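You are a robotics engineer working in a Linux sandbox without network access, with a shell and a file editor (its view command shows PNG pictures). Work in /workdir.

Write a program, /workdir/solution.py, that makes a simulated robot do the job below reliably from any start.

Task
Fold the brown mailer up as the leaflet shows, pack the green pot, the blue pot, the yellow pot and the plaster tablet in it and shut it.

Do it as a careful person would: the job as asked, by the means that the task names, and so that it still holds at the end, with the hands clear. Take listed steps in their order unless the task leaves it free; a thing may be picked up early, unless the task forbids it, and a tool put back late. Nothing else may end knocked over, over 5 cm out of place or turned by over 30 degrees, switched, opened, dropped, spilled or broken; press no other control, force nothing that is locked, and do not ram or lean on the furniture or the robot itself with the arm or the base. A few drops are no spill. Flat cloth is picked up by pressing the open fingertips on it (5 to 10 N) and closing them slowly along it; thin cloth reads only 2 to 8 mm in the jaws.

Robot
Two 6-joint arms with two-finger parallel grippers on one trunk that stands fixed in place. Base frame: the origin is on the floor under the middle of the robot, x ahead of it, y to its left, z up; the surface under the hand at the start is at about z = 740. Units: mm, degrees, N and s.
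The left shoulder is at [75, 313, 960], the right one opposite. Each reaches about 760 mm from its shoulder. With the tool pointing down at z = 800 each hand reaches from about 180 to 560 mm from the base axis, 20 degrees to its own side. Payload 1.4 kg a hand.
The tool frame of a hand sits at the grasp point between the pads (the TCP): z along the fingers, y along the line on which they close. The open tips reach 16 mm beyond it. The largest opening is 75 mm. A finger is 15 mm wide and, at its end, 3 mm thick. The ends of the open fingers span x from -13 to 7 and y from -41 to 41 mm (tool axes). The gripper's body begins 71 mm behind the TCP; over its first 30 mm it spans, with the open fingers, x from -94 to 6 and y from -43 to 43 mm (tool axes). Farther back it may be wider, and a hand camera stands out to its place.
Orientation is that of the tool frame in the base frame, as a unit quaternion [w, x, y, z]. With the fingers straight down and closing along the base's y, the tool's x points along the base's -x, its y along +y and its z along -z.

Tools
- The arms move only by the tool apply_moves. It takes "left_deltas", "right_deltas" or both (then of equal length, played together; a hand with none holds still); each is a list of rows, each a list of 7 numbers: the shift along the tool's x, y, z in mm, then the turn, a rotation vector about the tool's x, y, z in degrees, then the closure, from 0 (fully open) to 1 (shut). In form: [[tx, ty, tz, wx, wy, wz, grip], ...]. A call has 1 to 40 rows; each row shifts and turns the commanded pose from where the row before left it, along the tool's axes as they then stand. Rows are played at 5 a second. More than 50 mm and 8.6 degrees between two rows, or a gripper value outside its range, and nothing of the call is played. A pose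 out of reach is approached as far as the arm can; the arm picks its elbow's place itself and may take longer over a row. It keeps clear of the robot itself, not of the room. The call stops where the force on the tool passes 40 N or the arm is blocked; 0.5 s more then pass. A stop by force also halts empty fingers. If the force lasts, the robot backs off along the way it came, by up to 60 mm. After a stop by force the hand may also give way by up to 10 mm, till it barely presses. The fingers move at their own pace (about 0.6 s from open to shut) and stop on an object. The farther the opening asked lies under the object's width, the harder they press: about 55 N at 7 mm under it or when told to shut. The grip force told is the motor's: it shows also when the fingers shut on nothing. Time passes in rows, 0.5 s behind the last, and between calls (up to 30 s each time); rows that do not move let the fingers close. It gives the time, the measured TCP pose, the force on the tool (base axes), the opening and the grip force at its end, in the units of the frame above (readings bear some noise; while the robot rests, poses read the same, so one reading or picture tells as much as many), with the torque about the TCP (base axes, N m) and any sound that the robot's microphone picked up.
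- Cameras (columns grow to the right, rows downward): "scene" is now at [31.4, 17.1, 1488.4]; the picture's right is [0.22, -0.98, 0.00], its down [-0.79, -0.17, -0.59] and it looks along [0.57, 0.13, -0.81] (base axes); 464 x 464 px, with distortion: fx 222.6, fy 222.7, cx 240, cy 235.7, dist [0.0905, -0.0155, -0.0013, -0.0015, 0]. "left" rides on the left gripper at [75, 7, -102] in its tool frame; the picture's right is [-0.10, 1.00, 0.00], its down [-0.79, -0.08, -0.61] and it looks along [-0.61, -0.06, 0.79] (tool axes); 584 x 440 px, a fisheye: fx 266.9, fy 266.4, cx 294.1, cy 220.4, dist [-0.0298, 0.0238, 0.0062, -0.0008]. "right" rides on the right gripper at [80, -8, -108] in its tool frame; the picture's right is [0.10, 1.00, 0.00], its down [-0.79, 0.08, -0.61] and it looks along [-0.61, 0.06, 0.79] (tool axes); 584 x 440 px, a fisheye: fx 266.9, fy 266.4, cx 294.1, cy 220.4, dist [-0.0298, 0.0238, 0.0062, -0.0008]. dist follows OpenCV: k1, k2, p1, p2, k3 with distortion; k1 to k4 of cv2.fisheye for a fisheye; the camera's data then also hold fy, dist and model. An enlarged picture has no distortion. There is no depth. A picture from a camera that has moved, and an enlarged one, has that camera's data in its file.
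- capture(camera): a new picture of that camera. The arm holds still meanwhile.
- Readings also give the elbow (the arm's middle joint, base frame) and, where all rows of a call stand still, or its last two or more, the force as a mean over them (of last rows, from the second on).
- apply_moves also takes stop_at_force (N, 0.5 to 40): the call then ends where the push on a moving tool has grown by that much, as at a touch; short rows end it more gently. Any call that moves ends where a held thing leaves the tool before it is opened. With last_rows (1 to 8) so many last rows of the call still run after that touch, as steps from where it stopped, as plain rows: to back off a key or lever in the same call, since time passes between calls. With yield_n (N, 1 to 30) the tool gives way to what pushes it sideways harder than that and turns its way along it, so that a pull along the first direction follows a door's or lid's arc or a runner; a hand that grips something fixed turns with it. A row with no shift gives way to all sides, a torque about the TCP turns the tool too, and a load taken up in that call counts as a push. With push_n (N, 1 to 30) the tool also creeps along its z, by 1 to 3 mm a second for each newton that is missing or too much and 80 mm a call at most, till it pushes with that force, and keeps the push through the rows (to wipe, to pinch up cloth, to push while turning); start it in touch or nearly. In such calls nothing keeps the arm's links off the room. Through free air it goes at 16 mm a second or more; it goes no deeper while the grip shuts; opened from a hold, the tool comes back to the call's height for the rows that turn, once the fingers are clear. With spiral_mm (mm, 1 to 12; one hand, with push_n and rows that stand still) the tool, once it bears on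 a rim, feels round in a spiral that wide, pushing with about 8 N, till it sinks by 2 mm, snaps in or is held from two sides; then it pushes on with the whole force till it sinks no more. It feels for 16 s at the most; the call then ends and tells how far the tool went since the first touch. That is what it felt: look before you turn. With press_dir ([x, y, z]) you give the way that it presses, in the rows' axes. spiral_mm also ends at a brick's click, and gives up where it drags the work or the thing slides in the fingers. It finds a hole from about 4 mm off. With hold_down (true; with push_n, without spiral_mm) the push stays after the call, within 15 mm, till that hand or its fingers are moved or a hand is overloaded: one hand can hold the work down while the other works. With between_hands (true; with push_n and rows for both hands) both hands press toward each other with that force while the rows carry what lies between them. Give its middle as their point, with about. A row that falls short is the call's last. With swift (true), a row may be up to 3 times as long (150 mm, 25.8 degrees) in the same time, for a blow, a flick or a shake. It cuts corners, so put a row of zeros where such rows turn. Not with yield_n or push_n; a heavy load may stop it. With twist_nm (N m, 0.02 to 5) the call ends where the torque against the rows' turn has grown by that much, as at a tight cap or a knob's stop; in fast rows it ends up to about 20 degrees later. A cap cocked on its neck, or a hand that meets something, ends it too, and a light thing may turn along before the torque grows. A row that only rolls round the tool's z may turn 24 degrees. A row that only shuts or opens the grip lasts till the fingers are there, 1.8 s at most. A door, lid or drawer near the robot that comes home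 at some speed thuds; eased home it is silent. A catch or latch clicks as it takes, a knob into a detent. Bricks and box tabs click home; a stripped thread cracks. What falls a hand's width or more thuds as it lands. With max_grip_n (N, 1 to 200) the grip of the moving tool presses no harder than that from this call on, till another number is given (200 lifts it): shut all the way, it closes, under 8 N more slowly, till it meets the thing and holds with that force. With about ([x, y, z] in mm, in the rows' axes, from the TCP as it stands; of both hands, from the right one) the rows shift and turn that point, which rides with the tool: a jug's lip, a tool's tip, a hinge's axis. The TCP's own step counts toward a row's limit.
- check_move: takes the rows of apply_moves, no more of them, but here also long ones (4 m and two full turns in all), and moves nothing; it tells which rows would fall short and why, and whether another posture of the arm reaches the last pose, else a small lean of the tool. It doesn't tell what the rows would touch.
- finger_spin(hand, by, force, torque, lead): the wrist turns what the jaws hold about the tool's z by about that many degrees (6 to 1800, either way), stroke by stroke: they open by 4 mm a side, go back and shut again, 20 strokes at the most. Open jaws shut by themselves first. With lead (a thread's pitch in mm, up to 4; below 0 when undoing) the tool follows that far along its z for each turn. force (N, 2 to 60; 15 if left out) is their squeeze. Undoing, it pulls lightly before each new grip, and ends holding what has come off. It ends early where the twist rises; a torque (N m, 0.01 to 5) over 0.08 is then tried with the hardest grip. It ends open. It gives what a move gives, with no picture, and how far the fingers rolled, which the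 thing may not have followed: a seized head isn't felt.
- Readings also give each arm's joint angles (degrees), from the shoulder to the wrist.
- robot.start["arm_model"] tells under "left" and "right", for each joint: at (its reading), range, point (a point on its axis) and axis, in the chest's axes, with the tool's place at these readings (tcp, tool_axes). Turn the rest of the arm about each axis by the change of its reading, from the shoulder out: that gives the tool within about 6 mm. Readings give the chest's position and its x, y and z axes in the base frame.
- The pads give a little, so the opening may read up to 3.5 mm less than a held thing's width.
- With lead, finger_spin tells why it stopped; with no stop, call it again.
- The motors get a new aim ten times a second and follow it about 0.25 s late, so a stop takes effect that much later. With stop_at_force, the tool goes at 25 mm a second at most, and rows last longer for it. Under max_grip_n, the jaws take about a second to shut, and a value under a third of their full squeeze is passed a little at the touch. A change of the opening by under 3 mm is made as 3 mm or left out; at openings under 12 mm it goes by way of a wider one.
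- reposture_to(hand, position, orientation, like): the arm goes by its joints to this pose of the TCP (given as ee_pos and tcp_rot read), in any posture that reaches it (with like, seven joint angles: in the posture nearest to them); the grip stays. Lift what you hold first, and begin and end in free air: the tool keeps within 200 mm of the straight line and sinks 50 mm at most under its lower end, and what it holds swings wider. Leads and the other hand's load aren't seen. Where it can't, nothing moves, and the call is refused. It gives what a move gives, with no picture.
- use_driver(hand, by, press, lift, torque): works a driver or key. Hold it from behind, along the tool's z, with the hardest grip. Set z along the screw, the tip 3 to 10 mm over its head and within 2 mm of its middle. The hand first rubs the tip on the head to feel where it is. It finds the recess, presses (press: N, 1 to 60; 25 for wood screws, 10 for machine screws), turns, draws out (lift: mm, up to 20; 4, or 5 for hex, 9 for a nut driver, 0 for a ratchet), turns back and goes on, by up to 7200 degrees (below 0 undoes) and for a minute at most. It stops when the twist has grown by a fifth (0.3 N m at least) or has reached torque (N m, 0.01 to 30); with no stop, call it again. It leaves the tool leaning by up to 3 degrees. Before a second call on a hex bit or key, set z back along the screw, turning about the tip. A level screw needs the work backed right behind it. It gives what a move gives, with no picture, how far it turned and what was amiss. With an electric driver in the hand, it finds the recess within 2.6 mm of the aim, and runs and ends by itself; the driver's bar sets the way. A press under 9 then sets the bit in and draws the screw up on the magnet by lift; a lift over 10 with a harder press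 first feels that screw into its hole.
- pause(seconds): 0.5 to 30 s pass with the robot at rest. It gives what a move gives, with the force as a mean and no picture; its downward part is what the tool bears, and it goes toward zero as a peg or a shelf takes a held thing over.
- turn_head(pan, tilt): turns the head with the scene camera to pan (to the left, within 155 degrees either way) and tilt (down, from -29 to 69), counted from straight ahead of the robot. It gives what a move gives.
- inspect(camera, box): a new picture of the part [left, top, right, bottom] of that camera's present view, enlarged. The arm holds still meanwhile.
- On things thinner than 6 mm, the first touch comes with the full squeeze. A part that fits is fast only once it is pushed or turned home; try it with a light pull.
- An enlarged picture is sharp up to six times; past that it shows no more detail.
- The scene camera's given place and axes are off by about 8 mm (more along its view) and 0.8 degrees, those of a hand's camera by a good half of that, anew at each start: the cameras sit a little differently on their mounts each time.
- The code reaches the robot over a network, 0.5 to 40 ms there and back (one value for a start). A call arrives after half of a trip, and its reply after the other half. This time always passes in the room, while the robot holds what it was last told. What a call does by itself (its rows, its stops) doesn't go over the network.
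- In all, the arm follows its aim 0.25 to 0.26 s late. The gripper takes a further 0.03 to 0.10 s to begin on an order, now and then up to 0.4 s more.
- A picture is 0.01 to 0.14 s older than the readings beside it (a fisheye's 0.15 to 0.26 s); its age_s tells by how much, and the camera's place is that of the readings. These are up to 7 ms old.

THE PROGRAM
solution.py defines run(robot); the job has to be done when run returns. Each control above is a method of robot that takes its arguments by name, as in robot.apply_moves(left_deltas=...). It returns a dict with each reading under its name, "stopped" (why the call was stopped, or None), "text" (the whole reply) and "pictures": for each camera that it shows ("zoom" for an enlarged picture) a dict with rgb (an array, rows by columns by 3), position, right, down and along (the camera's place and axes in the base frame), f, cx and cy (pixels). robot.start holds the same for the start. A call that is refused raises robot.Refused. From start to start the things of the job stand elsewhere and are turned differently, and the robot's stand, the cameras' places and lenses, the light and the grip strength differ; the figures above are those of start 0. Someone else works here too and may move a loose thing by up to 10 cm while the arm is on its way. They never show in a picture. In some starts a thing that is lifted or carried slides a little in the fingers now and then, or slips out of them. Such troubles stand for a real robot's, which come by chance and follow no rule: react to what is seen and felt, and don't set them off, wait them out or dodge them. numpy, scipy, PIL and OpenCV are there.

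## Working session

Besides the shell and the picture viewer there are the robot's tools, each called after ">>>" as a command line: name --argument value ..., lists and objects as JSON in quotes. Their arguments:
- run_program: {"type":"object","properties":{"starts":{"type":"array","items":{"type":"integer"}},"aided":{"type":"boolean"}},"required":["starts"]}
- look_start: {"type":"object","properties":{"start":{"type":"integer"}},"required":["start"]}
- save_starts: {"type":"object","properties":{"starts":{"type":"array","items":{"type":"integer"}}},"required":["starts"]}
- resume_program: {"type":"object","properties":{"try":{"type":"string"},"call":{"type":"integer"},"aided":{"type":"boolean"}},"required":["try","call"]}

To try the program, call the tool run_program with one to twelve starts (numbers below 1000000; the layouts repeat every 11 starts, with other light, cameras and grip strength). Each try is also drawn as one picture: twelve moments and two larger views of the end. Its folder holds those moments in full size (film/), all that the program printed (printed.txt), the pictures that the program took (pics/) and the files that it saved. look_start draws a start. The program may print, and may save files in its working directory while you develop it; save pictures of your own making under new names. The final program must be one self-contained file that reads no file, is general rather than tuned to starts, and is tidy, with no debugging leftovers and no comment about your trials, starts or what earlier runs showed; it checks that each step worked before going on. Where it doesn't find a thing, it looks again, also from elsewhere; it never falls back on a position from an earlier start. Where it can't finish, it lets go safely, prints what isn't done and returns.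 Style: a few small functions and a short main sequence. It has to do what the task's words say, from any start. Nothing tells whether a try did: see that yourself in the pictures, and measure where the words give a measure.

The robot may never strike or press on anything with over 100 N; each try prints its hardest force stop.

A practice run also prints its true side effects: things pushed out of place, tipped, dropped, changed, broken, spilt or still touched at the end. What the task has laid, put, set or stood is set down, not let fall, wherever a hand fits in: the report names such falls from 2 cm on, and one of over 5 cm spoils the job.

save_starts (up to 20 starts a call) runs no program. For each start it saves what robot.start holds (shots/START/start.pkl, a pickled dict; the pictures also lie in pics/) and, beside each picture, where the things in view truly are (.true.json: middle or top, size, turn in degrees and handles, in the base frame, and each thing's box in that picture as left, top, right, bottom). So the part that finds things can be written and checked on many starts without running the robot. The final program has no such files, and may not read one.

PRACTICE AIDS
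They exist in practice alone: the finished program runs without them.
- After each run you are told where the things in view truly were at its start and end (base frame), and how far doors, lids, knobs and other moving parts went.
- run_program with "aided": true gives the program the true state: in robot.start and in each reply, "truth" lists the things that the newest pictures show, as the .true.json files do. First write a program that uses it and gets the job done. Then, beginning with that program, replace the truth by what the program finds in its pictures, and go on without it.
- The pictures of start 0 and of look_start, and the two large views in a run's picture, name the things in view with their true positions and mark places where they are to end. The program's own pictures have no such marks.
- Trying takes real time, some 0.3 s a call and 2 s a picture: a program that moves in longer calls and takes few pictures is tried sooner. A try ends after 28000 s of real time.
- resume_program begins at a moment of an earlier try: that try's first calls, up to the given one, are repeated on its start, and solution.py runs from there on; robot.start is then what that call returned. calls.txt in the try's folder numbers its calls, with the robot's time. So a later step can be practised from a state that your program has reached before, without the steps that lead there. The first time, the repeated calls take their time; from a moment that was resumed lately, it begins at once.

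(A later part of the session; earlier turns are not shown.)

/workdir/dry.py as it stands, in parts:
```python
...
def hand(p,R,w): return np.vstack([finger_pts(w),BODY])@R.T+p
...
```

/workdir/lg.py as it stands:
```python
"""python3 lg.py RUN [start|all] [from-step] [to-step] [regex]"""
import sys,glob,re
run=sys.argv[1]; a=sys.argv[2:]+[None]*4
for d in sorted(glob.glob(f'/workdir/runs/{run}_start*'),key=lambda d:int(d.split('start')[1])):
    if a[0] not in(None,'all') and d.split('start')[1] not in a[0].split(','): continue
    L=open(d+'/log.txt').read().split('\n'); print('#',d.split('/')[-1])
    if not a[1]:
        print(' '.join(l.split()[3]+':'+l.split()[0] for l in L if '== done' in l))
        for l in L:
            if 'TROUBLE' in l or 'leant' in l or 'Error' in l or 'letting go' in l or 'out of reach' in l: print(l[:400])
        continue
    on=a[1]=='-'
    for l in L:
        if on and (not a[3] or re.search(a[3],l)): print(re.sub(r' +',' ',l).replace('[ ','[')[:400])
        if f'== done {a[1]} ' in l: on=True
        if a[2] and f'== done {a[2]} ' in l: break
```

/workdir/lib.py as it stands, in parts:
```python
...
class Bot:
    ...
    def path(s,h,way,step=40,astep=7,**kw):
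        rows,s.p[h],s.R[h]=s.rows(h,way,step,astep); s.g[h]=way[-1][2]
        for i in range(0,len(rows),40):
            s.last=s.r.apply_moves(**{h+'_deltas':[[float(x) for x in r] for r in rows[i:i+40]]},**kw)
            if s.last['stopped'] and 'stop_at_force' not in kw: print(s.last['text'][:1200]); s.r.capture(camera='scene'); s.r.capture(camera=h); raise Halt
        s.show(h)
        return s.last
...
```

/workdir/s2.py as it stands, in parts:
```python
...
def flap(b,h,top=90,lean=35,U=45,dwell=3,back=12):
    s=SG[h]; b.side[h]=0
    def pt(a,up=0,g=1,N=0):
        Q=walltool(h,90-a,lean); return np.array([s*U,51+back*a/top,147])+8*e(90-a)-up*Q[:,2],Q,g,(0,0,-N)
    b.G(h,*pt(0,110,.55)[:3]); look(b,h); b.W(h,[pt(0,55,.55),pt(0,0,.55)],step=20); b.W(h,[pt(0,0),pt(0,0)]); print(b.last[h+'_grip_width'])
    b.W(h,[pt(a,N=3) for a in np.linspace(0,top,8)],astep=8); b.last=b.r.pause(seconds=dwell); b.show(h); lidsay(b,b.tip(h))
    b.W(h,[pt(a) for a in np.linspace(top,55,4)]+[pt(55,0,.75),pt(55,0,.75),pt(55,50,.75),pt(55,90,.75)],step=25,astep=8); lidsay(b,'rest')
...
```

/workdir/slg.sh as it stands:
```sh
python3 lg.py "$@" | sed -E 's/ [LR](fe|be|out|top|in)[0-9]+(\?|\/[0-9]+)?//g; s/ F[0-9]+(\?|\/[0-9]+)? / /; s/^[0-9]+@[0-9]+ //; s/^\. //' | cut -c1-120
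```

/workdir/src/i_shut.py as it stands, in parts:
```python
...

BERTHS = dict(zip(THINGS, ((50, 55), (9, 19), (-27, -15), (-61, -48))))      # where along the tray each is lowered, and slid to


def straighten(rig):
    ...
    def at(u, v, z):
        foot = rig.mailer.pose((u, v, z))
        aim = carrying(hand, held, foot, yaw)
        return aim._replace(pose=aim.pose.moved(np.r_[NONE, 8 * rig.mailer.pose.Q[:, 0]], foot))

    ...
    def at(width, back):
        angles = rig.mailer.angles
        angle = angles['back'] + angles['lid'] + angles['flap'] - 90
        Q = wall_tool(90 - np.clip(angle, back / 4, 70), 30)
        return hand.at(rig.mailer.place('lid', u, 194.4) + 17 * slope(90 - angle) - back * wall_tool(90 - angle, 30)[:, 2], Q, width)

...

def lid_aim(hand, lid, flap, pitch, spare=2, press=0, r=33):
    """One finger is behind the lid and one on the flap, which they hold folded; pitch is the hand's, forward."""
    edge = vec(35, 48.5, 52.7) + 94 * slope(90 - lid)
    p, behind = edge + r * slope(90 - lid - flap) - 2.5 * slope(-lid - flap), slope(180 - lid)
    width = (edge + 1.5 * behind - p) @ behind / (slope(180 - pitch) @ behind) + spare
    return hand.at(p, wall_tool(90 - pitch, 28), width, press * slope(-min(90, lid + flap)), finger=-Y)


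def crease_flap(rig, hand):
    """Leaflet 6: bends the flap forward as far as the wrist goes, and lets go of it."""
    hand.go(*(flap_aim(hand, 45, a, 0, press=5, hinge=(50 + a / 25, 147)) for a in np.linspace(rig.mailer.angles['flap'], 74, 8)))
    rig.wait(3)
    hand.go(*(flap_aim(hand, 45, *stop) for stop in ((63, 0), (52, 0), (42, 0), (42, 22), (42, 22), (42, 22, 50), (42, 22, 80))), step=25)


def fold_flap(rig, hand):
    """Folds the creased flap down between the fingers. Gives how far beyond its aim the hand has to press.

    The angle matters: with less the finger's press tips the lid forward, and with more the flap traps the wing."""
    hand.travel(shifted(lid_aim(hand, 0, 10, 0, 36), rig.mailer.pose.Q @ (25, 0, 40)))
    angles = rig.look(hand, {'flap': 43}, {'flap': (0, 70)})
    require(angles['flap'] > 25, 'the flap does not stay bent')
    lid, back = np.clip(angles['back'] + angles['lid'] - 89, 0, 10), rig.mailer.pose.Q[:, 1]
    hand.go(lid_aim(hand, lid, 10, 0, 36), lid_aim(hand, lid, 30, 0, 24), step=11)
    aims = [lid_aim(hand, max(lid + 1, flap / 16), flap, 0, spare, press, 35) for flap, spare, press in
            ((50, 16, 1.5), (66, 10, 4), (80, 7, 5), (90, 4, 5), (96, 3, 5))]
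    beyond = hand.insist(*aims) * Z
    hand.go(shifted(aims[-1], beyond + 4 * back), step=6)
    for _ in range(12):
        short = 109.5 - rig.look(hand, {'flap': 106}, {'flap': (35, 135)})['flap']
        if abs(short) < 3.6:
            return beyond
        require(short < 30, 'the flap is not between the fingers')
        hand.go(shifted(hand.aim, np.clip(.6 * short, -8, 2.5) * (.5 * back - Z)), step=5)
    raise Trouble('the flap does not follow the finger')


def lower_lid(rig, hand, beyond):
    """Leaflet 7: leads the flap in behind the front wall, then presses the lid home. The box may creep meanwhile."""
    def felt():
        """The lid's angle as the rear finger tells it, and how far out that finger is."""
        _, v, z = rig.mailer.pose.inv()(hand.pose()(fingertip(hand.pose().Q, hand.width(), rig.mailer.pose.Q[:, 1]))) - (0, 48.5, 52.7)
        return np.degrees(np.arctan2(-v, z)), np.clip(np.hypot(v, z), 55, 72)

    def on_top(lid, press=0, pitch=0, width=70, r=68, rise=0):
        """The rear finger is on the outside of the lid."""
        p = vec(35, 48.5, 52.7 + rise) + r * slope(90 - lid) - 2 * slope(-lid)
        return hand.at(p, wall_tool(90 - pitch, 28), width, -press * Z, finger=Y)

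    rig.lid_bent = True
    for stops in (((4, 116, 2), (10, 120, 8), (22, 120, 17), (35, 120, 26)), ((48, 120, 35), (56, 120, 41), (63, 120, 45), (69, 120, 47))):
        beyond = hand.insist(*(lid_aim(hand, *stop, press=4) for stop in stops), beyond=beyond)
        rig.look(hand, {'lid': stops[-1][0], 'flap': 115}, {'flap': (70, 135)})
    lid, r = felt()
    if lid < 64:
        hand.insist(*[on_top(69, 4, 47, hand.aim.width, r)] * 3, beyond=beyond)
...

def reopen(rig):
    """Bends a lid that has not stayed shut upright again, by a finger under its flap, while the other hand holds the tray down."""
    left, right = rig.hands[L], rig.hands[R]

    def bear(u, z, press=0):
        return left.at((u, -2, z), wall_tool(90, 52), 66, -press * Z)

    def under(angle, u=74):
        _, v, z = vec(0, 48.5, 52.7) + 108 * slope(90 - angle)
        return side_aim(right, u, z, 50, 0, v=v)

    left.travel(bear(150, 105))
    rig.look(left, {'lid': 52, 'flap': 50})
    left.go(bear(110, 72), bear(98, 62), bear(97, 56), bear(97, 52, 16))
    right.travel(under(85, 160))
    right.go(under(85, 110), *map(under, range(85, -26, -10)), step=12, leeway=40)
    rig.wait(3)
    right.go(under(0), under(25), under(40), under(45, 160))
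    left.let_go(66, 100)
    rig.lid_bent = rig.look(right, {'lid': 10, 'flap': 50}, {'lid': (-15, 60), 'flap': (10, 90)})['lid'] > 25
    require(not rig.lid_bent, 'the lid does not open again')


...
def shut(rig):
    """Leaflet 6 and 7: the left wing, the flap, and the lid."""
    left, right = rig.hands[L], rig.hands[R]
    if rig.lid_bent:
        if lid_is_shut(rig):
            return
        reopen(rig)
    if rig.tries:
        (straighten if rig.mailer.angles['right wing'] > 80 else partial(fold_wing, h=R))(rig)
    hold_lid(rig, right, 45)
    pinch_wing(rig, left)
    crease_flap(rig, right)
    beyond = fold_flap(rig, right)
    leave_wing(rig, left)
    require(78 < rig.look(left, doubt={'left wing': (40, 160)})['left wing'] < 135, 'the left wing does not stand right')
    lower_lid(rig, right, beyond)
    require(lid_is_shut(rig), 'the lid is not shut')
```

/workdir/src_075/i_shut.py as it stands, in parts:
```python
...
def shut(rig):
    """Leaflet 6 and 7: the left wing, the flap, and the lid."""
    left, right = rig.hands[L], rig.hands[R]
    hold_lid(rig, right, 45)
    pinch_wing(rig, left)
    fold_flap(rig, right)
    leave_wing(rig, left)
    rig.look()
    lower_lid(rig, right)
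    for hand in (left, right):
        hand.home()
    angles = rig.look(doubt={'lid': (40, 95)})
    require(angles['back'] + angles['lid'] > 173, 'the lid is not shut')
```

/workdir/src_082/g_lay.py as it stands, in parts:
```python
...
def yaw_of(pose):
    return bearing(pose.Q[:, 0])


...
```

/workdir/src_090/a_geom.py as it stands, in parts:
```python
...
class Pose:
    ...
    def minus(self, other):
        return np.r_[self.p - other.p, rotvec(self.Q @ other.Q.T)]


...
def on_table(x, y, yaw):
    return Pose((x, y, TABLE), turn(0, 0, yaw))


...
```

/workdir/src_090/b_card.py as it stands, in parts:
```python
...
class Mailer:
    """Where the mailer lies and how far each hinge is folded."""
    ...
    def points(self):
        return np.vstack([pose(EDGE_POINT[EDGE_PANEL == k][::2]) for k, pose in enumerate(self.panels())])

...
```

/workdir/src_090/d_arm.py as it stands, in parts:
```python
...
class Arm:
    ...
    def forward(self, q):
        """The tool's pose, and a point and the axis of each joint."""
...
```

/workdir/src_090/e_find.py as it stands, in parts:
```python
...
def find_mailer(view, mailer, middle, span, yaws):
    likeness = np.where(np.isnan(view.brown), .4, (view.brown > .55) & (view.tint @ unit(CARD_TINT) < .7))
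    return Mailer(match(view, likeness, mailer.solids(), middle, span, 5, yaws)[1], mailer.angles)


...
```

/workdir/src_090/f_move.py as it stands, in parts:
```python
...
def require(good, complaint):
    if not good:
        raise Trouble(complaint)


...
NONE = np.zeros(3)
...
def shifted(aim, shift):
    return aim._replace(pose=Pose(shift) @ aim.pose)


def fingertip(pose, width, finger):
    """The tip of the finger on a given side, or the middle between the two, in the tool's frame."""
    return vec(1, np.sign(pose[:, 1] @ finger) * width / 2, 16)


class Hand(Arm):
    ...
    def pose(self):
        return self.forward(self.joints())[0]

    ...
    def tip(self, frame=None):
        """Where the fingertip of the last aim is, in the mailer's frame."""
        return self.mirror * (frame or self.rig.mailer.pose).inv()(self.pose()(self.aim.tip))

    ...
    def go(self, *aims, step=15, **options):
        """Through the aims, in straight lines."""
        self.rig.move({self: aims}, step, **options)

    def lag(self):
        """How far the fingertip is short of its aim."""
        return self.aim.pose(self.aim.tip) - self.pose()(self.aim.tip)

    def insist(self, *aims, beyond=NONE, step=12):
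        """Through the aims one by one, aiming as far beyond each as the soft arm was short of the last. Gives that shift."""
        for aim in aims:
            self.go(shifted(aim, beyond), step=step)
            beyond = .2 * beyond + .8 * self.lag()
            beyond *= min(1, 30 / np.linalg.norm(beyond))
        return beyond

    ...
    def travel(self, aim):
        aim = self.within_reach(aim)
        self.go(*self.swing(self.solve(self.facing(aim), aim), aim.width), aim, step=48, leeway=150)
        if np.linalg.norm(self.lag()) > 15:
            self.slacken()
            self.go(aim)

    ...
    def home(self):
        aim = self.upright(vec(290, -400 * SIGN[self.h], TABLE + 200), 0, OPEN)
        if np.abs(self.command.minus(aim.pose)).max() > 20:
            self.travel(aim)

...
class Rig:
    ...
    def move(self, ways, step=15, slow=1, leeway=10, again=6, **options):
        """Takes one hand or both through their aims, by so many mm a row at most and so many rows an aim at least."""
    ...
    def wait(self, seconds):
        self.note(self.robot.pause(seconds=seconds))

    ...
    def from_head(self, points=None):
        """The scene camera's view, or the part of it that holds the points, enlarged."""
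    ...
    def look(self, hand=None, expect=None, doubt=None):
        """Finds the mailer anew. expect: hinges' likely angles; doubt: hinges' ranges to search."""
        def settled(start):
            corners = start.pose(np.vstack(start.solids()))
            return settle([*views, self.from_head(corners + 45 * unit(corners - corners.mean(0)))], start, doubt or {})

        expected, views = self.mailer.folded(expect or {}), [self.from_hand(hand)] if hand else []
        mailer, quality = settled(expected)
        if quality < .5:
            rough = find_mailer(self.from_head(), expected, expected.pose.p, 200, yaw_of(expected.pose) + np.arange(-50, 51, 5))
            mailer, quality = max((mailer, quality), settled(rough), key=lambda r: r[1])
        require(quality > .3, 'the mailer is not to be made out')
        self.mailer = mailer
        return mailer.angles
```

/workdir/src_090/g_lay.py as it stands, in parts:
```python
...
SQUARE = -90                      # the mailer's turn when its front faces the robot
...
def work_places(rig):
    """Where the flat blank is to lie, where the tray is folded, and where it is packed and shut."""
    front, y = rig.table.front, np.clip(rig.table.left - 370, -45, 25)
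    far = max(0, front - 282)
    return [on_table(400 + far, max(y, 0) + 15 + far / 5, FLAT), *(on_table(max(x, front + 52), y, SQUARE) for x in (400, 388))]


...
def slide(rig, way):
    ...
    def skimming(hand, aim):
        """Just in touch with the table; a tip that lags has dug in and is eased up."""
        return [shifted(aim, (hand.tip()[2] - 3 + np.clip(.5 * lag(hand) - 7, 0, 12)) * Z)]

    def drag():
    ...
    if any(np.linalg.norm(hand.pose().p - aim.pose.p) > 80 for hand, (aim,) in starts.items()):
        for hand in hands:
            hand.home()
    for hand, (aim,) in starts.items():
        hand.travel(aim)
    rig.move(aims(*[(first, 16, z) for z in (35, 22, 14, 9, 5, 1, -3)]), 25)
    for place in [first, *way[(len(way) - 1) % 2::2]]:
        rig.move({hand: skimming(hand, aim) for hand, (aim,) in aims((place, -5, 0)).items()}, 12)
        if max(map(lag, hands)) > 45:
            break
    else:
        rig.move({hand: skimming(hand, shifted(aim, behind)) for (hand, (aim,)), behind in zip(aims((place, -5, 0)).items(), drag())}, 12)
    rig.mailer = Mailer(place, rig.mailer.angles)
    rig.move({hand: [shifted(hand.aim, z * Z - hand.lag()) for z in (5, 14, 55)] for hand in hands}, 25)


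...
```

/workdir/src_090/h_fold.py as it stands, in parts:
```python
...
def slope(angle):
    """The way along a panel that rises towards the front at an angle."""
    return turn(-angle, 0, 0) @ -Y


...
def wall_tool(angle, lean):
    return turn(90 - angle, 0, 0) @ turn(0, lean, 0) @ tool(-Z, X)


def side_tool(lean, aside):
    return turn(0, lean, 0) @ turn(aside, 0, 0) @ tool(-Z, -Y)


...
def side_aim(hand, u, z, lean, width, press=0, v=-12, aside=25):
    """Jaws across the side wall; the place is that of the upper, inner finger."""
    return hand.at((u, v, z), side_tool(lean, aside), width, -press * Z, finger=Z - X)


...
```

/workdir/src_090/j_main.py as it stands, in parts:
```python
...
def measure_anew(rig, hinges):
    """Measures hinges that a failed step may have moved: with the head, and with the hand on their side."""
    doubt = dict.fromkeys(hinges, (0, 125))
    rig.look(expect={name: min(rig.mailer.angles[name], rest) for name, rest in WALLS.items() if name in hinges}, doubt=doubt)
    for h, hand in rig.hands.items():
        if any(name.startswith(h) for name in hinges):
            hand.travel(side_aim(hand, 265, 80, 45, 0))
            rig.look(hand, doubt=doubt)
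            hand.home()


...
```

```bash
cd /workdir
python3 - <<'E'
import re
p='src/i_shut.py'; s=open(p).read()
a=s.index('def lid_aim'); b=s.index('def crease_flap')
s=s[:a]+'''def lid_aim(hand, lid, flap, spare, press=0):
    """One finger is behind the lid, and the other one on the flap."""
    edge = vec(35, 48.5, 52.7) + 94 * slope(90 - lid)
    p, behind = edge + 35 * slope(90 - lid - flap) - 2.5 * slope(-lid - flap), slope(180 - lid)
    width = (edge + 1.5 * behind - p) @ behind / behind[1] + spare
    return hand.at(p, wall_tool(90, 28), width, press * slope(-min(90, lid + flap)), finger=-Y)


'''+s[b:]
a=s.index('def fold_flap'); b=s.index('def reopen')
s=s[:a]+'''def fold_flap(rig, hand):
    """Folds the creased flap down till it is caught between the fingers.

    Their opening then sets its angle: it is let up as far as the wing needs to swing out under it."""
    hand.travel(shifted(lid_aim(hand, 0, 10, 36), rig.mailer.pose.Q @ (25, 0, 40)))
    angles = rig.look(hand, {'flap': 43}, {'flap': (0, 70)})
    require(angles['flap'] > 25, 'the flap does not stay bent')
    lid = np.clip(angles['back'] + angles['lid'] - 89, 0, 10)
    hand.go(lid_aim(hand, lid, 10, 36), lid_aim(hand, lid, 30, 24), step=11)
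    aims = [lid_aim(hand, max(lid + 1, flap / 16), flap, spare, press) for flap, spare, press in
            ((50, 16, 1.5), (66, 10, 4), (80, 7, 5), (90, 4, 5), (96, 3, 5))]
    hand.go(shifted(aims[-1], hand.insist(*aims) * Z + 4 * rig.mailer.pose.Q[:, 1])._replace(width=37), step=6)
    for _ in range(12):
        if hand.tip()[2] > 121:
            hand.go(shifted(hand.aim, -4 * Z), step=5)
    hand.go(hand.aim._replace(width=43.6))
    require(rig.look(hand, {'flap': 110}, {'flap': (35, 135)})['flap'] > 90, 'the flap is not between the fingers')


def lower_lid(rig, hand):
    """Leaflet 7: leads the flap in behind the front wall, then presses the lid home. The box may creep meanwhile.

    The hand stays as deep on the lid as it has come: if it drew back, the flap would lock in the jaws and lift the box."""
    def felt():
        """The lid's angle as the rear finger tells it, and how far out that finger is."""
        _, v, z = rig.mailer.pose.inv()(hand.pose()(fingertip(hand.pose().Q, hand.width(), rig.mailer.pose.Q[:, 1]))) - (0, 48.5, 52.7)
        return np.degrees(np.arctan2(-v, z)), np.clip(np.hypot(v, z) - 2, 52, 66)

    def on_top(lid, press=0, pitch=0, width=70, r=68, rise=0):
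        """The rear finger is on the outside of the lid; pitch is the hand's, forward."""
        p = vec(35, 48.5, 52.7 + rise) + r * slope(90 - lid) - 2 * slope(-lid)
        return hand.at(p, wall_tool(90 - pitch, 28), width, -press * Z, finger=Y)

    rig.lid_bent, beyond = True, NONE
    for stops in ((6, 14, 23, 33), (44, 54, 62, 69), (69, 70), (69, 70)):
        if felt()[0] < 65:
            for lid in stops:
                along = rig.mailer.pose.Q @ slope(90 - lid)
                beyond = hand.insist(on_top(lid, 2 + lid / 35, min(lid + 2, 47), 39, felt()[1]), beyond=beyond - along * (along @ beyond))
            rig.look(hand, {'lid': lid, 'flap': 122}, {'flap': (70, 135)})
            require(rig.mailer.pose.p[0] > rig.table.front + 28, 'the box slides')
    require(felt()[0] > 61, 'the lid does not come down')
    hand.go(on_top(71, 4, 35, 39, (felt()[1] + 68) / 2), on_top(74, 4, 20, 42), on_top(78, 4, 5, 50), step=10)
    hand.go(on_top(85, 5), on_top(92, 7), on_top(93, 10), step=6)
    rig.wait(5)
    hand.go(*(on_top(90, rise=rise) for rise in (0, 30, 100)))
    rig.mailer.angles.update({'lid': 91, 'flap': 90, 'left wing': 95, 'right wing': 95})


'''+s[b:]
s=s.replace("    beyond = fold_flap(rig, right)\n","    fold_flap(rig, right)\n").replace("lower_lid(rig, right, beyond)","lower_lid(rig, right)")
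open(p,'w').write(s)

p='src/g_lay.py'; s=open(p).read()
s=s.replace("*(on_table(max(x, front + 52), y, SQUARE) for x in (400, 388))]","*(on_table(max(x, front + gap), y, SQUARE) for x, gap in ((400, 52), (390, 64)))]")
s=s.replace('''        """Just in touch with the table; a tip that lags has dug in and is eased up."""
        return [shifted(aim, (hand.tip()[2] - 3 + np.clip(.5 * lag(hand) - 7, 0, 12)) * Z)]
''','''        """Just in touch with the table. A tip tends to rise as it nears its shoulder; one that lags has dug in and is eased up."""
        inward = np.subtract(*(np.linalg.norm(pose.p - hand.points[0]) for pose in (hand.pose(), aim.pose)))
        return [shifted(aim, (hand.tip()[2] - 3 - np.clip(inward / 4, 0, 6) + np.clip(.5 * lag(hand) - 7, 0, 12)) * Z)]

    def follows(place):
        rig.mailer = Mailer(place, rig.mailer.angles)
        rig.look()
        return max(map(lag, hands)) < 45 and (np.abs(rig.mailer.pose.minus(place)) < (40, 40, 9, 9, 9, 16)).all()
''')
s=s.replace('''        if max(map(lag, hands)) > 45:
            break
''','''        if not follows(place):
            break
''')
s=s.replace('''    rig.mailer = Mailer(place, rig.mailer.angles)
    rig.move({hand: [shifted(hand.aim, z * Z''','''    rig.move({hand: [shifted(hand.aim, z * Z''')
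open(p,'w').write(s)

p='src/f_move.py'; s=open(p).read()
s=s.replace('''        if quality < .5:
            rough = find_mailer(self.from_head(), expected, expected.pose.p, 200, yaw_of(expected.pose) + np.arange(-50, 51, 5))
            mailer, quality = max((mailer, quality), settled(rough), key=lambda r: r[1])
''','''        for enough, spread in ((.5, 50), (.3, 180)):
            if quality < enough:
                rough = find_mailer(self.from_head(), expected, expected.pose.p, 200, yaw_of(expected.pose) + np.arange(-spread, spread + 1, 5))
                mailer, quality = max((mailer, quality), settled(rough), key=lambda r: r[1])
''')
open(p,'w').write(s)

p='src/j_main.py'; s=open(p).read()
s=s.replace("hand.travel(side_aim(hand, 265, 80, 45, 0))","hand.travel(hand.at((265, -5, 85), side_tool(45, 25), 0, frame=work_places(rig)[1]))")
open(p,'w').write(s)
E
grep -n "lid_aim" src/*.py; cat dryall.sh; grep -n "== done wing" runs/091_start5[5-8]/log.txt runs/091_start64/log.txt; cat solution.py | head -3
```

```text
src/i_shut.py:122:def lid_aim(hand, lid, flap, spare, press=0):
src/i_shut.py:141:    hand.travel(shifted(lid_aim(hand, 0, 10, 36), rig.mailer.pose.Q @ (25, 0, 40)))
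src/i_shut.py:145:    hand.go(lid_aim(hand, lid, 10, 36), lid_aim(hand, lid, 30, 24), step=11)
src/i_shut.py:146:    aims = [lid_aim(hand, max(lid + 1, flap / 16), flap, spare, press) for flap, spare, press in
for a in "$@"; do python3 dry2.py $a 2>&1 | cut -c1-180 | tail -8; done
runs/091_start55/log.txt:266:341@606 == done wing 19:00:23
runs/091_start56/log.txt:324:382@650 == done wing 19:01:44
runs/091_start57/log.txt:276:341@602 == done wing 19:00:11
runs/091_start58/log.txt:520:521@863 == done wing 19:04:11
runs/091_start64/log.txt:260:333@589 == done wing 19:00:26
import sys; sys.path.insert(0,'/workdir')
import hook,traceback,random
from hook import *
```

```bash
cd /workdir; python3 - <<'E'
p='src/i_shut.py'; s=open(p).read()
s=s.replace('''                along = rig.mailer.pose.Q @ slope(90 - lid)
                beyond = hand.insist(on_top(lid, 2 + lid / 35, min(lid + 2, 47), 39, felt()[1]), beyond=beyond - along * (along @ beyond))
''','''                along, width = rig.mailer.pose.Q @ slope(90 - lid), np.interp(lid, (47, 69), (CAUGHT, 34))
                beyond = hand.insist(on_top(lid, 2 + lid / 35, min(lid + 2, 47), width, felt()[1]), beyond=beyond - along * (along @ beyond))
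''')
s=s.replace("on_top(71, 4, 35, 39, (felt()[1] + 68) / 2), on_top(74, 4, 20, 42)","on_top(71, 4, 35, 37, (felt()[1] + 68) / 2), on_top(74, 4, 20, 41)")
s=s.replace("hand.aim._replace(width=43.6)","hand.aim._replace(width=CAUGHT)")
s=s.replace("# where along the tray each is lowered, and slid to\n","# where along the tray each is lowered, and slid to\nCAUGHT = 43.6                     # the opening that holds the flap at 111 degrees to the lid\n")
open(p,'w').write(s)
E
python3 -c "
import sys; sys.path.insert(0,'src'); import j_main"
```

```text
(no output)
```

>>> resume_program --try "091_start56" --call 382 --aided true

```text
start 56: the program ran to its end; ended at 958 s after 149 calls; force stops 0; side effects: none; picture: runs/092_start56/film.png
truly, at the start (base frame, mm): brown mailer middle [437.0, 119.0, 741.0], turned -81.0 degrees; brown mailer inside top [441.0, 119.0, 743.0], turned -81.0 degrees; blue pot middle [406.0, 400.0, 754.0], turned 85.0 degrees; yellow pot middle [614.0, -112.0, 754.0], turned -114.0 degrees; plaster tablet middle [485.0, -141.0, 750.0], turned -28.0 degrees; brown mailer right front ear middle [384.0, -12.0, 741.0], turned to -0.0 degrees (shut 90.0, open 0.0); brown mailer front wall middle [363.0, 107.0, 741.0], turned to 0.0 degrees (shut 90.0, open 0.0); brown mailer right outer wall middle [457.0, -9.0, 741.0], turned to -0.0 degrees (shut 90.0, open 0.0); brown mailer left front ear middle [345.0, 226.0, 741.0], turned to -0.0 degrees (shut 90.0, open 0.0); brown mailer right wall top middle [462.0, -37.0, 741.0], turned to 0.0 degrees (shut 90.0, open 0.0); brown mailer right inner wall middle [467.0, -65.0, 741.0], turned to 0.0 degrees (shut 90.0, open 0.0); brown mailer left outer wall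 middle [416.0, 246.0, 741.0], turned to -0.0 degrees (shut 90.0, open 0.0); brown mailer left wall top middle [411.0, 274.0, 741.0], turned to 0.0 degrees (shut 90.0, open 0.0); brown mailer left inner wall middle [407.0, 302.0, 741.0], turned to 0.0 degrees (shut 90.0, open 0.0); brown mailer left back ear middle [489.0, 250.0, 741.0], turned to 0.0 degrees (shut 90.0, open 0.0); brown mailer right back ear middle [528.0, 11.0, 741.0], turned to 0.0 degrees (shut 90.0, open 0.0)
truly, at the end (base frame, mm): brown mailer middle [371.0, 6.0, 741.0], turned -86.0 degrees; green pot middle [374.0, -55.0, 757.0], turned -8.0 degrees; brown mailer inside top [375.0, 6.0, 743.0], turned -86.0 degrees; blue pot middle [373.0, -18.0, 757.0], turned -13.0 degrees; yellow pot middle [365.0, 19.0, 757.0], turned -44.0 degrees; plaster tablet middle [367.0, 55.0, 753.0], turned 5.0 degrees; trap lid middle [438.0, -545.0, 753.0], turned -90.0 degrees; middle yellow weir middle [550.0, -390.0, 779.0], turned -90.0 degrees; tall blue weir middle [550.0, -350.0, 784.0], turned -90.0 degrees; low green weir middle [550.0, -310.0, 774.0], turned -90.0 degrees; brown mailer left lid wing middle [378.0, 95.0, 830.0], turned to 101.4 degrees (shut 90.0, open 0.0); brown mailer right lid wing middle [393.0, -90.0, 830.0], turned to 74.6 degrees (shut 90.0, open 0.0); brown mailer left wall top middle [363.0, 105.0, 792.0], turned to 93.9 degrees (shut 90.0, open 0.0); brown mailer right wall top middle [378.0, -94.0, 793.0], turned to 86.4 degrees (shut 90.0, open 0.0); brown mailer left outer wall middle [363.0, 109.0, 767.0], turned to 89.5 degrees (shut 90.0, open 0.0); brown mailer right outer wall middle [379.0, -98.0, 767.0], turned to 89.4 degrees (shut 90.0, open 0.0)
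truly, parts that move: brown mailer right front ear turns from 90 (shut) to 0 (open) degrees: -0 at the start, -0.6 to 172 on the way, 89.4 at the end; brown mailer front wall turns from 90 (shut) to 0 (open) degrees: 0 at the start, 0 to 89.9 on the way, 89.9 at the end; brown mailer right outer wall turns from 90 (shut) to 0 (open) degrees: -0 at the start, -0 to 90.8 on the way, 89.4 at the end; brown mailer left front ear turns from 90 (shut) to 0 (open) degrees: -0 at the start, -0 to 172 on the way, 89.4 at the end; brown mailer right wall top turns from 90 (shut) to 0 (open) degrees: 0 at the start, -0.1 to 97.7 on the way, 86.4 at the end; brown mailer right inner wall turns from 90 (shut) to 0 (open) degrees: 0 at the start, 0 to 111.7 on the way, 92.8 at the end; brown mailer left outer wall turns from 90 (shut) to 0 (open) degrees: -0 at the start, -2 to 90.8 on the way, 89.5 at the end; brown mailer left wall top turns from 90 (shut) to 0 (open) degrees: 0 at the start, 0 to 98.1 on the way, 93.9 at the end
last shut fails shut shut shut
```

```bash
cd /workdir; sh slg.sh 092 56 - shut 'fold_flap|lower_lid|TROUBLE|leave_wing|look shut|^!|reopen' | cut -c1-125 | head -90
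```

```text
# 092_start56
fold_flap 142 r [60 45 222] off [2 -1 0] w41.2 F 14 
look fold_flap r q0.69 [384 26 -89] err [-2.3 0.3 -0.2] B90 flap37 Lwing163/168 Rwing93
fold_flap 146 r [35 28 177] off [1 3 -1] w41.2 F 9 lid4
fold_flap 149 r [35 16 169] off [1 2 2] w41.0 F 10 lid8 flap48 Lwing170
fold_flap 149 r [35 8 159] off [1 3 2] w43.8 F 9 flap65
fold_flap 149 r [34 3 150] off [1 7 4] w43.8 F 6 flap81
fold_flap 149 r [34 -2 142] off [1 12 7] w40.7 F 9 flap93
fold_flap 149 r [34 -7 135] off [1 17 10] w40.6 F 11 flap101
fold_flap 149 r [35 8 132] off [2 4 7] w36.5 F 9 flap114
fold_flap 152 l [75 42 99] off [2 4 -6] w7.8 F 3 flap120
fold_flap 152 r [35 8 128] off [1 -4 -3] w36.7 F 8 flap126
fold_flap 152 r [35 8 128] off [1 -4 -3] w36.7 F 8 
fold_flap 152 r [35 8 124] off [2 -4 -5] w36.8 F 6 flap130
fold_flap 153 r [35 8 124] off [4 -4 -12] w41.9 F 5 lid5 flap123 Lwing168
look fold_flap r q0.89 [387 29 -92] err [-0.5 -0.5 -0.5] B93? lid3 flap122 Lwing163/168 Rwing91/94
leave_wing 106 l [215 10 150] off [0 0 -2] w45.2 F 3 lid3 flap119 Lwing125
look shut l q0.87 [389 28 -92] err [4. -0.7 -0.6] B93 flap123/119 Lwing105/125 Rwing91/94
lower_lid 176 r [35 45 107] off [5 -2 -4] w42.6 F 9 lid6 flap112 Lwing103
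lower_lid 176 r [31 40 104] off [8 0 -5] w42.6 F 6 lid11 flap110
lower_lid 176 r [28 32 102] off [10 3 -3] w42.7 F 6 lid18
lower_lid 176 r [25 22 97] off [9 2 -2] w42.7 F 6 lid29 flap106
look lower_lid r q0.90 [383 35 -91] err [0.5 3. -0.6] B92 lid28 flap102/106 Lwing106/101 Rwing91/94
lower_lid 176 r [26 14 92] off [12 5 -5] w42.7 F 6 lid42 flap103
lower_lid 176 r [23 8 86] off [11 6 -1] w42.1 F 6 
lower_lid 176 r [24 3 78] off [10 9 4] w41.9 F 8 lid46
lower_lid 176 r [25 -2 68] off [10 12 12] w41.9 F 10 
look lower_lid r q0.47* [376 41 -91] err [-3.6 2.9 -0.4] B94 lid84/47 flap115/104 Lwing106/101 Rwing91/94
lower_lid 176 r [25 -4 61] off [13 18 17] w41.9 F 11 lid48
lower_lid 176 r [23 -7 54] off [12 20 23] w41.9 F 14 
look lower_lid r q0.53 [375 46 -92] err [-4.4 3.1 0. ] B94 lid88/50 flap95/104 Lwing105/101 Rwing91/94
lower_lid 176 r [23 -9 49] off [11 23 26] w41.9 F 14 lid50
lower_lid 176 r [25 -9 47] off [9 23 28] w41.9 F 12 
look lower_lid r q0.50* [375 51 -93] err [-4.2 3. -0.2] B94 lid88/51 flap100/104 Lwing105/101 Rwing91/94
TROUBLE shut the lid does not come down
reopen 198 l [150 -2 105] off [2 -1 -2] w65.9 F 3 
look reopen l q0.51 [367 -1 -86] err [-1.2 -1.6 -0.4] B72/90 lid74/22 flap51/69 Lwing99 Rwing79/74
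reopen 200 l [97 -2 52] off [1 -1 1] w65.9 F 21 Lwing114
reopen 201 r [160 -59 62] off [0 -3 33] w0.0 F 1 Lwing116
TROUBLE shut the arms were in each other's way
reopen 198 l [150 -2 105] off [1 -2 -2] w65.9 F 2 
look reopen l q0.48* [367 -2 -86] err [-3.7 -1.7 -0.3] B79/90 lid39/22 flap56/69 Lwing125/101 Rwing75
reopen 200 l [97 -2 52] off [1 -2 2] w65.9 F 22 Lwing111
reopen 201 r [160 -59 62] off [8 8 37] w0.0 F 1 
TROUBLE shut the arms were in each other's way
```

```bash
cd /workdir; for s in 57 60 61 62; do sh slg.sh 091 $s wing shut 'fold_flap|lower_lid|TROUBLE|leave_wing|look shut' | sed -n '/TROUBLE/,$p' | grep -v "fold_flap 141\|TROUBLE" | cut -c1-108 | sed 's/lower_lid/ll/; s/fold_flap/ff/; s/ err \[[^]]*\]//' ; echo; done
```

```text
look ff r q0.87 [380 25 -89] B90 flap58/61 Lwing167/171 Rwing93
ff 145 r [35 29 176] off [1 0 -3] w41.2 F 14 
ff 148 r [35 16 169] off [2 -3 -4] w41.2 F 10 flap73
ff 148 r [33 12 164] off [3 -5 -10] w40.9 F 11 lid4 flap88
ff 148 r [32 10 160] off [5 -4 -11] w40.9 F 6 flap95
ff 148 r [30 8 156] off [7 -1 -11] w40.9 F 9 flap101
ff 148 r [29 6 152] off [8 1 -10] w41.2 F 1 flap106
ff 149 r [35 8 152] off [4 -2 -10] w41.2 F 8 
look ff r q0.88 [380 26 -90] B91 lid3 flap101/106 Lwing167/172 Rwing92/96
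ff 155 r [36 9 150] off [4 -3 -10] w41.2 F 4 
look ff r q0.88 [380 26 -90] B91 lid3 flap104/107 Lwing167/172 Rwing92/96
ff 155 r [36 10 148] off [4 -3 -10] w41.2 F 4 flap110
look ff r q0.90 [380 26 -90] B90 lid4 flap107/111 Lwing167/172 Rwing92/96
leave_wing 105 l [215 10 150] off [-1 0 -2] w44.5 F 5 Lwing103
look shut l q0.86 [379 25 -90] B93 lid1/5 flap102/110 Lwing103 Rwing94
ll 173 r [35 12 143] off [3 -4 -7] w34.2 F 6 lid7 flap116
ll 173 r [33 9 134] off [5 -8 -4] w34.2 F 8 lid12 flap118
ll 173 r [31 -2 120] off [7 -11 -3] w33.9 F 6 lid23
ll 173 r [28 -11 104] off [7 -9 -3] w33.9 F 6 lid38
look ll r q0.88 [387 28 -89] B93 lid34/38 flap117 Lwing104 Rwing90/96
ll 173 r [28 -22 87] off [6 -6 -6] w33.9 F 8 lid50
ll 173 r [29 -28 78] off [5 -3 -7] w33.9 F 5 lid57
ll 173 r [30 -32 69] off [5 -4 -9] w33.9 F 8 lid66 flap113
ll 173 r [30 -33 62] off [5 -5 -6] w33.6 F 6 lid69
look ll r q0.89 [394 32 -89] B93 lid82/68 flap89/111 Lwing104 Rwing90/96
ll 179 r [35 -18 69] off [2 7 0] w50.4 F 6 lid76 flap100
ll 180 r [35 -20 51] off [3 8 1] w70.3 F 13 lid91 flap88
ll 182 r [35 -20 155] off [4 2 -1] w70.3 F 6 

look ff r q0.83 [379 -32 -89] B90 flap56/60 Lwing165 Rwing94
ff 145 r [35 30 176] off [1 2 -3] w41.0 F 8 Lwing168
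ff 148 r [35 17 170] off [1 -3 -3] w41.0 F 11 lid3 flap70
ff 148 r [34 12 163] off [3 -7 -8] w41.0 F 7 lid5 flap85
ff 148 r [32 11 159] off [6 -5 -10] w41.0 F 5 flap92
ff 148 r [30 10 154] off [7 -2 -10] w41.0 F 7 flap101
ff 148 r [28 7 151] off [8 0 -10] w41.0 F 3 flap106
ff 149 r [35 8 151] off [3 -2 -9] w41.0 F 6 
look ff r q0.89 [381 -31 -90] B92 lid3 flap101/104 Lwing165/169 Rwing92/96
ff 155 r [37 7 148] off [4 -2 -10] w41.0 F 5 
look ff r q0.86 [382 -31 -90] B93 lid2/6 flap105 Lwing165/169 Rwing91/96
ff 155 r [36 8 145] off [4 -4 -10] w41.0 F 5 flap110
look ff r q0.84 [382 -31 -90] B93? lid2/6 flap109 Lwing165/169 Rwing92/96
leave_wing 105 l [215 10 150] off [1 1 1] w45.5 F 5 Lwing101
look shut l q0.79 [380 -33 -90] B94/90 lid0/6 flap105/110 Lwing100 Rwing96
ll 173 r [35 12 142] off [2 -4 -9] w34.5 F 6 flap115
ll 173 r [33 8 135] off [5 -6 -6] w34.2 F 7 lid10
ll 173 r [31 -4 122] off [6 -4 -1] w34.2 F 8 B92 lid18 flap118
ll 173 r [29 -18 103] off [7 -6 -2] w31.8 F 6 lid36
look ll r q0.95 [383 -29 -90] B93 lid33 flap118 Lwing99? Rwing92/96
ll 173 r [29 -25 86] off [9 -7 -10] w34.2 F 6 lid55 flap115
ll 173 r [26 -27 81] off [11 -8 -13] w34.2 F 5 lid61
ll 173 r [24 -28 75] off [13 -8 -15] w34.2 F 6 lid66
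ll 173 r [23 -29 68] off [13 -8 -14] w34.0 F 6 lid70 flap112
look ll r q0.87 [388 -25 -89] B93 lid81/70 flap113 Lwing99? Rwing92/96
ll 179 r [35 -18 69] off [2 8 1] w50.5 F 5 lid76 flap100
ll 180 r [35 -20 51] off [3 10 2] w70.5 F 14 lid91 flap88
ll 182 r [35 -19 155] off [3 2 -2] w70.5 F 3 

look ff r q0.92 [381 -9 -90] B90 flap51/54 Lwing164/169 Rwing96
ff 145 r [35 31 176] off [1 0 -4] w41.0 F 6 
ff 148 r [35 17 170] off [1 -1 -4] w41.0 F 7 lid2 flap69
ff 148 r [34 10 164] off [3 -4 -9] w41.0 F 8 flap86
ff 148 r [32 9 160] off [5 -3 -10] w41.0 F 7 flap93
ff 148 r [30 8 155] off [7 0 -11] w41.0 F 6 flap103
ff 148 r [29 5 152] off [7 1 -11] w41.0 F 3 lid5 flap108
ff 149 r [35 8 152] off [3 -4 -11] w41.0 F 1 flap105
look ff r q0.92 [382 -9 -90] B91 lid3 flap102 Lwing164/170 Rwing94/97
ff 155 r [36 8 150] off [3 -5 -9] w41.2 F 4 
look ff r q0.95 [382 -9 -90] B91 lid3 flap101/105 Lwing164/170 Rwing94/97
ff 155 r [36 9 148] off [3 -5 -8] w41.2 F 7 flap108
look ff r q0.95 [382 -9 -90] B91 lid4 flap105/108 Lwing164/170 Rwing94/97
ff 155 r [36 10 145] off [3 -5 -7] w41.2 F 4 flap111
look ff r q0.93 [382 -9 -90] B91 lid4 flap108 Lwing164/169 Rwing94/97
leave_wing 105 l [215 10 150] off [0 1 -3] w45.0 F 3 Lwing101
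look shut l q0.69 [378 -11 -91] B93 lid1/4 flap102/111 Lwing101 Rwing96
ll 173 r [35 12 143] off [1 -2 -7] w34.5 F 6 flap115
ll 173 r [34 7 134] off [2 -3 -2] w34.2 F 7 lid9
ll 173 r [33 -7 119] off [2 -1 2] w34.2 F 6 lid18 flap118
ll 173 r [33 -20 100] off [2 -5 -1] w32.5 F 4 lid41
look ll r q0.86 [385 -9 -91] B92 lid38 flap115 Lwing104 Rwing92/97
ll 173 r [33 -26 85] off [4 -5 -6] w32.8 F 6 lid54
ll 173 r [31 -29 78] off [5 -6 -9] w32.8 F 5 lid61 flap116
ll 173 r [31 -30 70] off [6 -8 -12] w33.8 F 5 lid69 flap110
ll 173 r [29 -29 65] off [6 -7 -10] w35.2 F 6 flap113
look ll r q0.92 [393 -7 -89] B93 lid82/69 flap116/113 Lwing104 Rwing92/97
ll 179 r [35 -18 69] off [0 9 1] w50.2 F 6 lid75 flap100
ll 180 r [35 -20 51] off [2 11 2] w70.2 F 13 lid91 flap88
ll 182 r [35 -19 155] off [2 2 -1] w70.2 F 3 

look ff r q0.87 [377 -39 -90] B90 flap55/59 Lwing164 Rwing95
ff 145 r [35 34 177] off [1 -1 -4] w41.2 F 9 
ff 148 r [35 17 170] off [3 -3 -6] w41.2 F 7 lid2 flap73
ff 148 r [32 12 165] off [6 -7 -10] w41.2 F 7 flap85
ff 148 r [30 11 161] off [9 -6 -13] w40.9 F 6 flap96
ff 148 r [27 10 158] off [11 -4 -13] w41.2 F 3 flap100
ff 148 r [24 9 154] off [12 -3 -13] w41.2 F 4 flap104
ff 149 r [35 8 154] off [5 -4 -13] w41.2 F 8 lid4
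look ff r q0.95 [378 -37 -91] B91 flap103 Lwing164 Rwing91/97
ff 155 r [36 10 152] off [5 -6 -12] w41.2 F 6 
look ff r q0.95 [377 -38 -91] B91 flap104 Lwing164 Rwing91/97
ff 155 r [36 12 150] off [5 -6 -11] w41.2 F 4 flap107
look ff r q0.95 [377 -37 -91] B91 flap106 Lwing164 Rwing92/97
ff 155 r [36 12 148] off [5 -7 -11] w41.2 F 4 flap110
look ff r q0.96 [377 -38 -91] B91 flap109 Lwing164 Rwing92/97
leave_wing 105 l [215 10 150] off [0 0 -1] w45.1 F 4 Lwing99
look shut l q0.82 [377 -39 -91] B92 flap102/110 Lwing99 Rwing91/97
ll 173 r [35 12 145] off [3 -4 -9] w34.2 F 6 flap117
ll 173 r [33 8 136] off [5 -5 -5] w34.2 F 7 lid9
ll 173 r [31 -4 121] off [6 0 0] w34.4 F 5 lid15 flap124
ll 173 r [29 -20 102] off [7 4 3] w32.8 F 6 lid27 flap129
look ll r q0.89 [377 -35 -91] B93 lid25 flap118/129 Lwing102/99 Rwing92/97
ll 173 r [29 -34 81] off [9 1 -3] w33.3 F 7 lid51 flap127
ll 173 r [26 -36 74] off [12 -3 -8] w33.3 F 7 lid62 flap123
ll 173 r [24 -34 69] off [14 -7 -12] w33.3 F 7 lid70 flap121
ll 173 r [21 -30 65] off [11 -5 -8] w35.3 F 5 flap116
look ll r q0.85 [383 -29 -91] B93 lid78/70 flap129/116 Lwing102/99 Rwing92/97
ll 179 r [35 -18 69] off [1 6 0] w50.1 F 5 lid77 flap100
ll 180 r [35 -20 51] off [2 7 2] w70.0 F 14 lid91 flap88
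ll 182 r [35 -20 155] off [4 -1 -2] w70.0 F 3 
```

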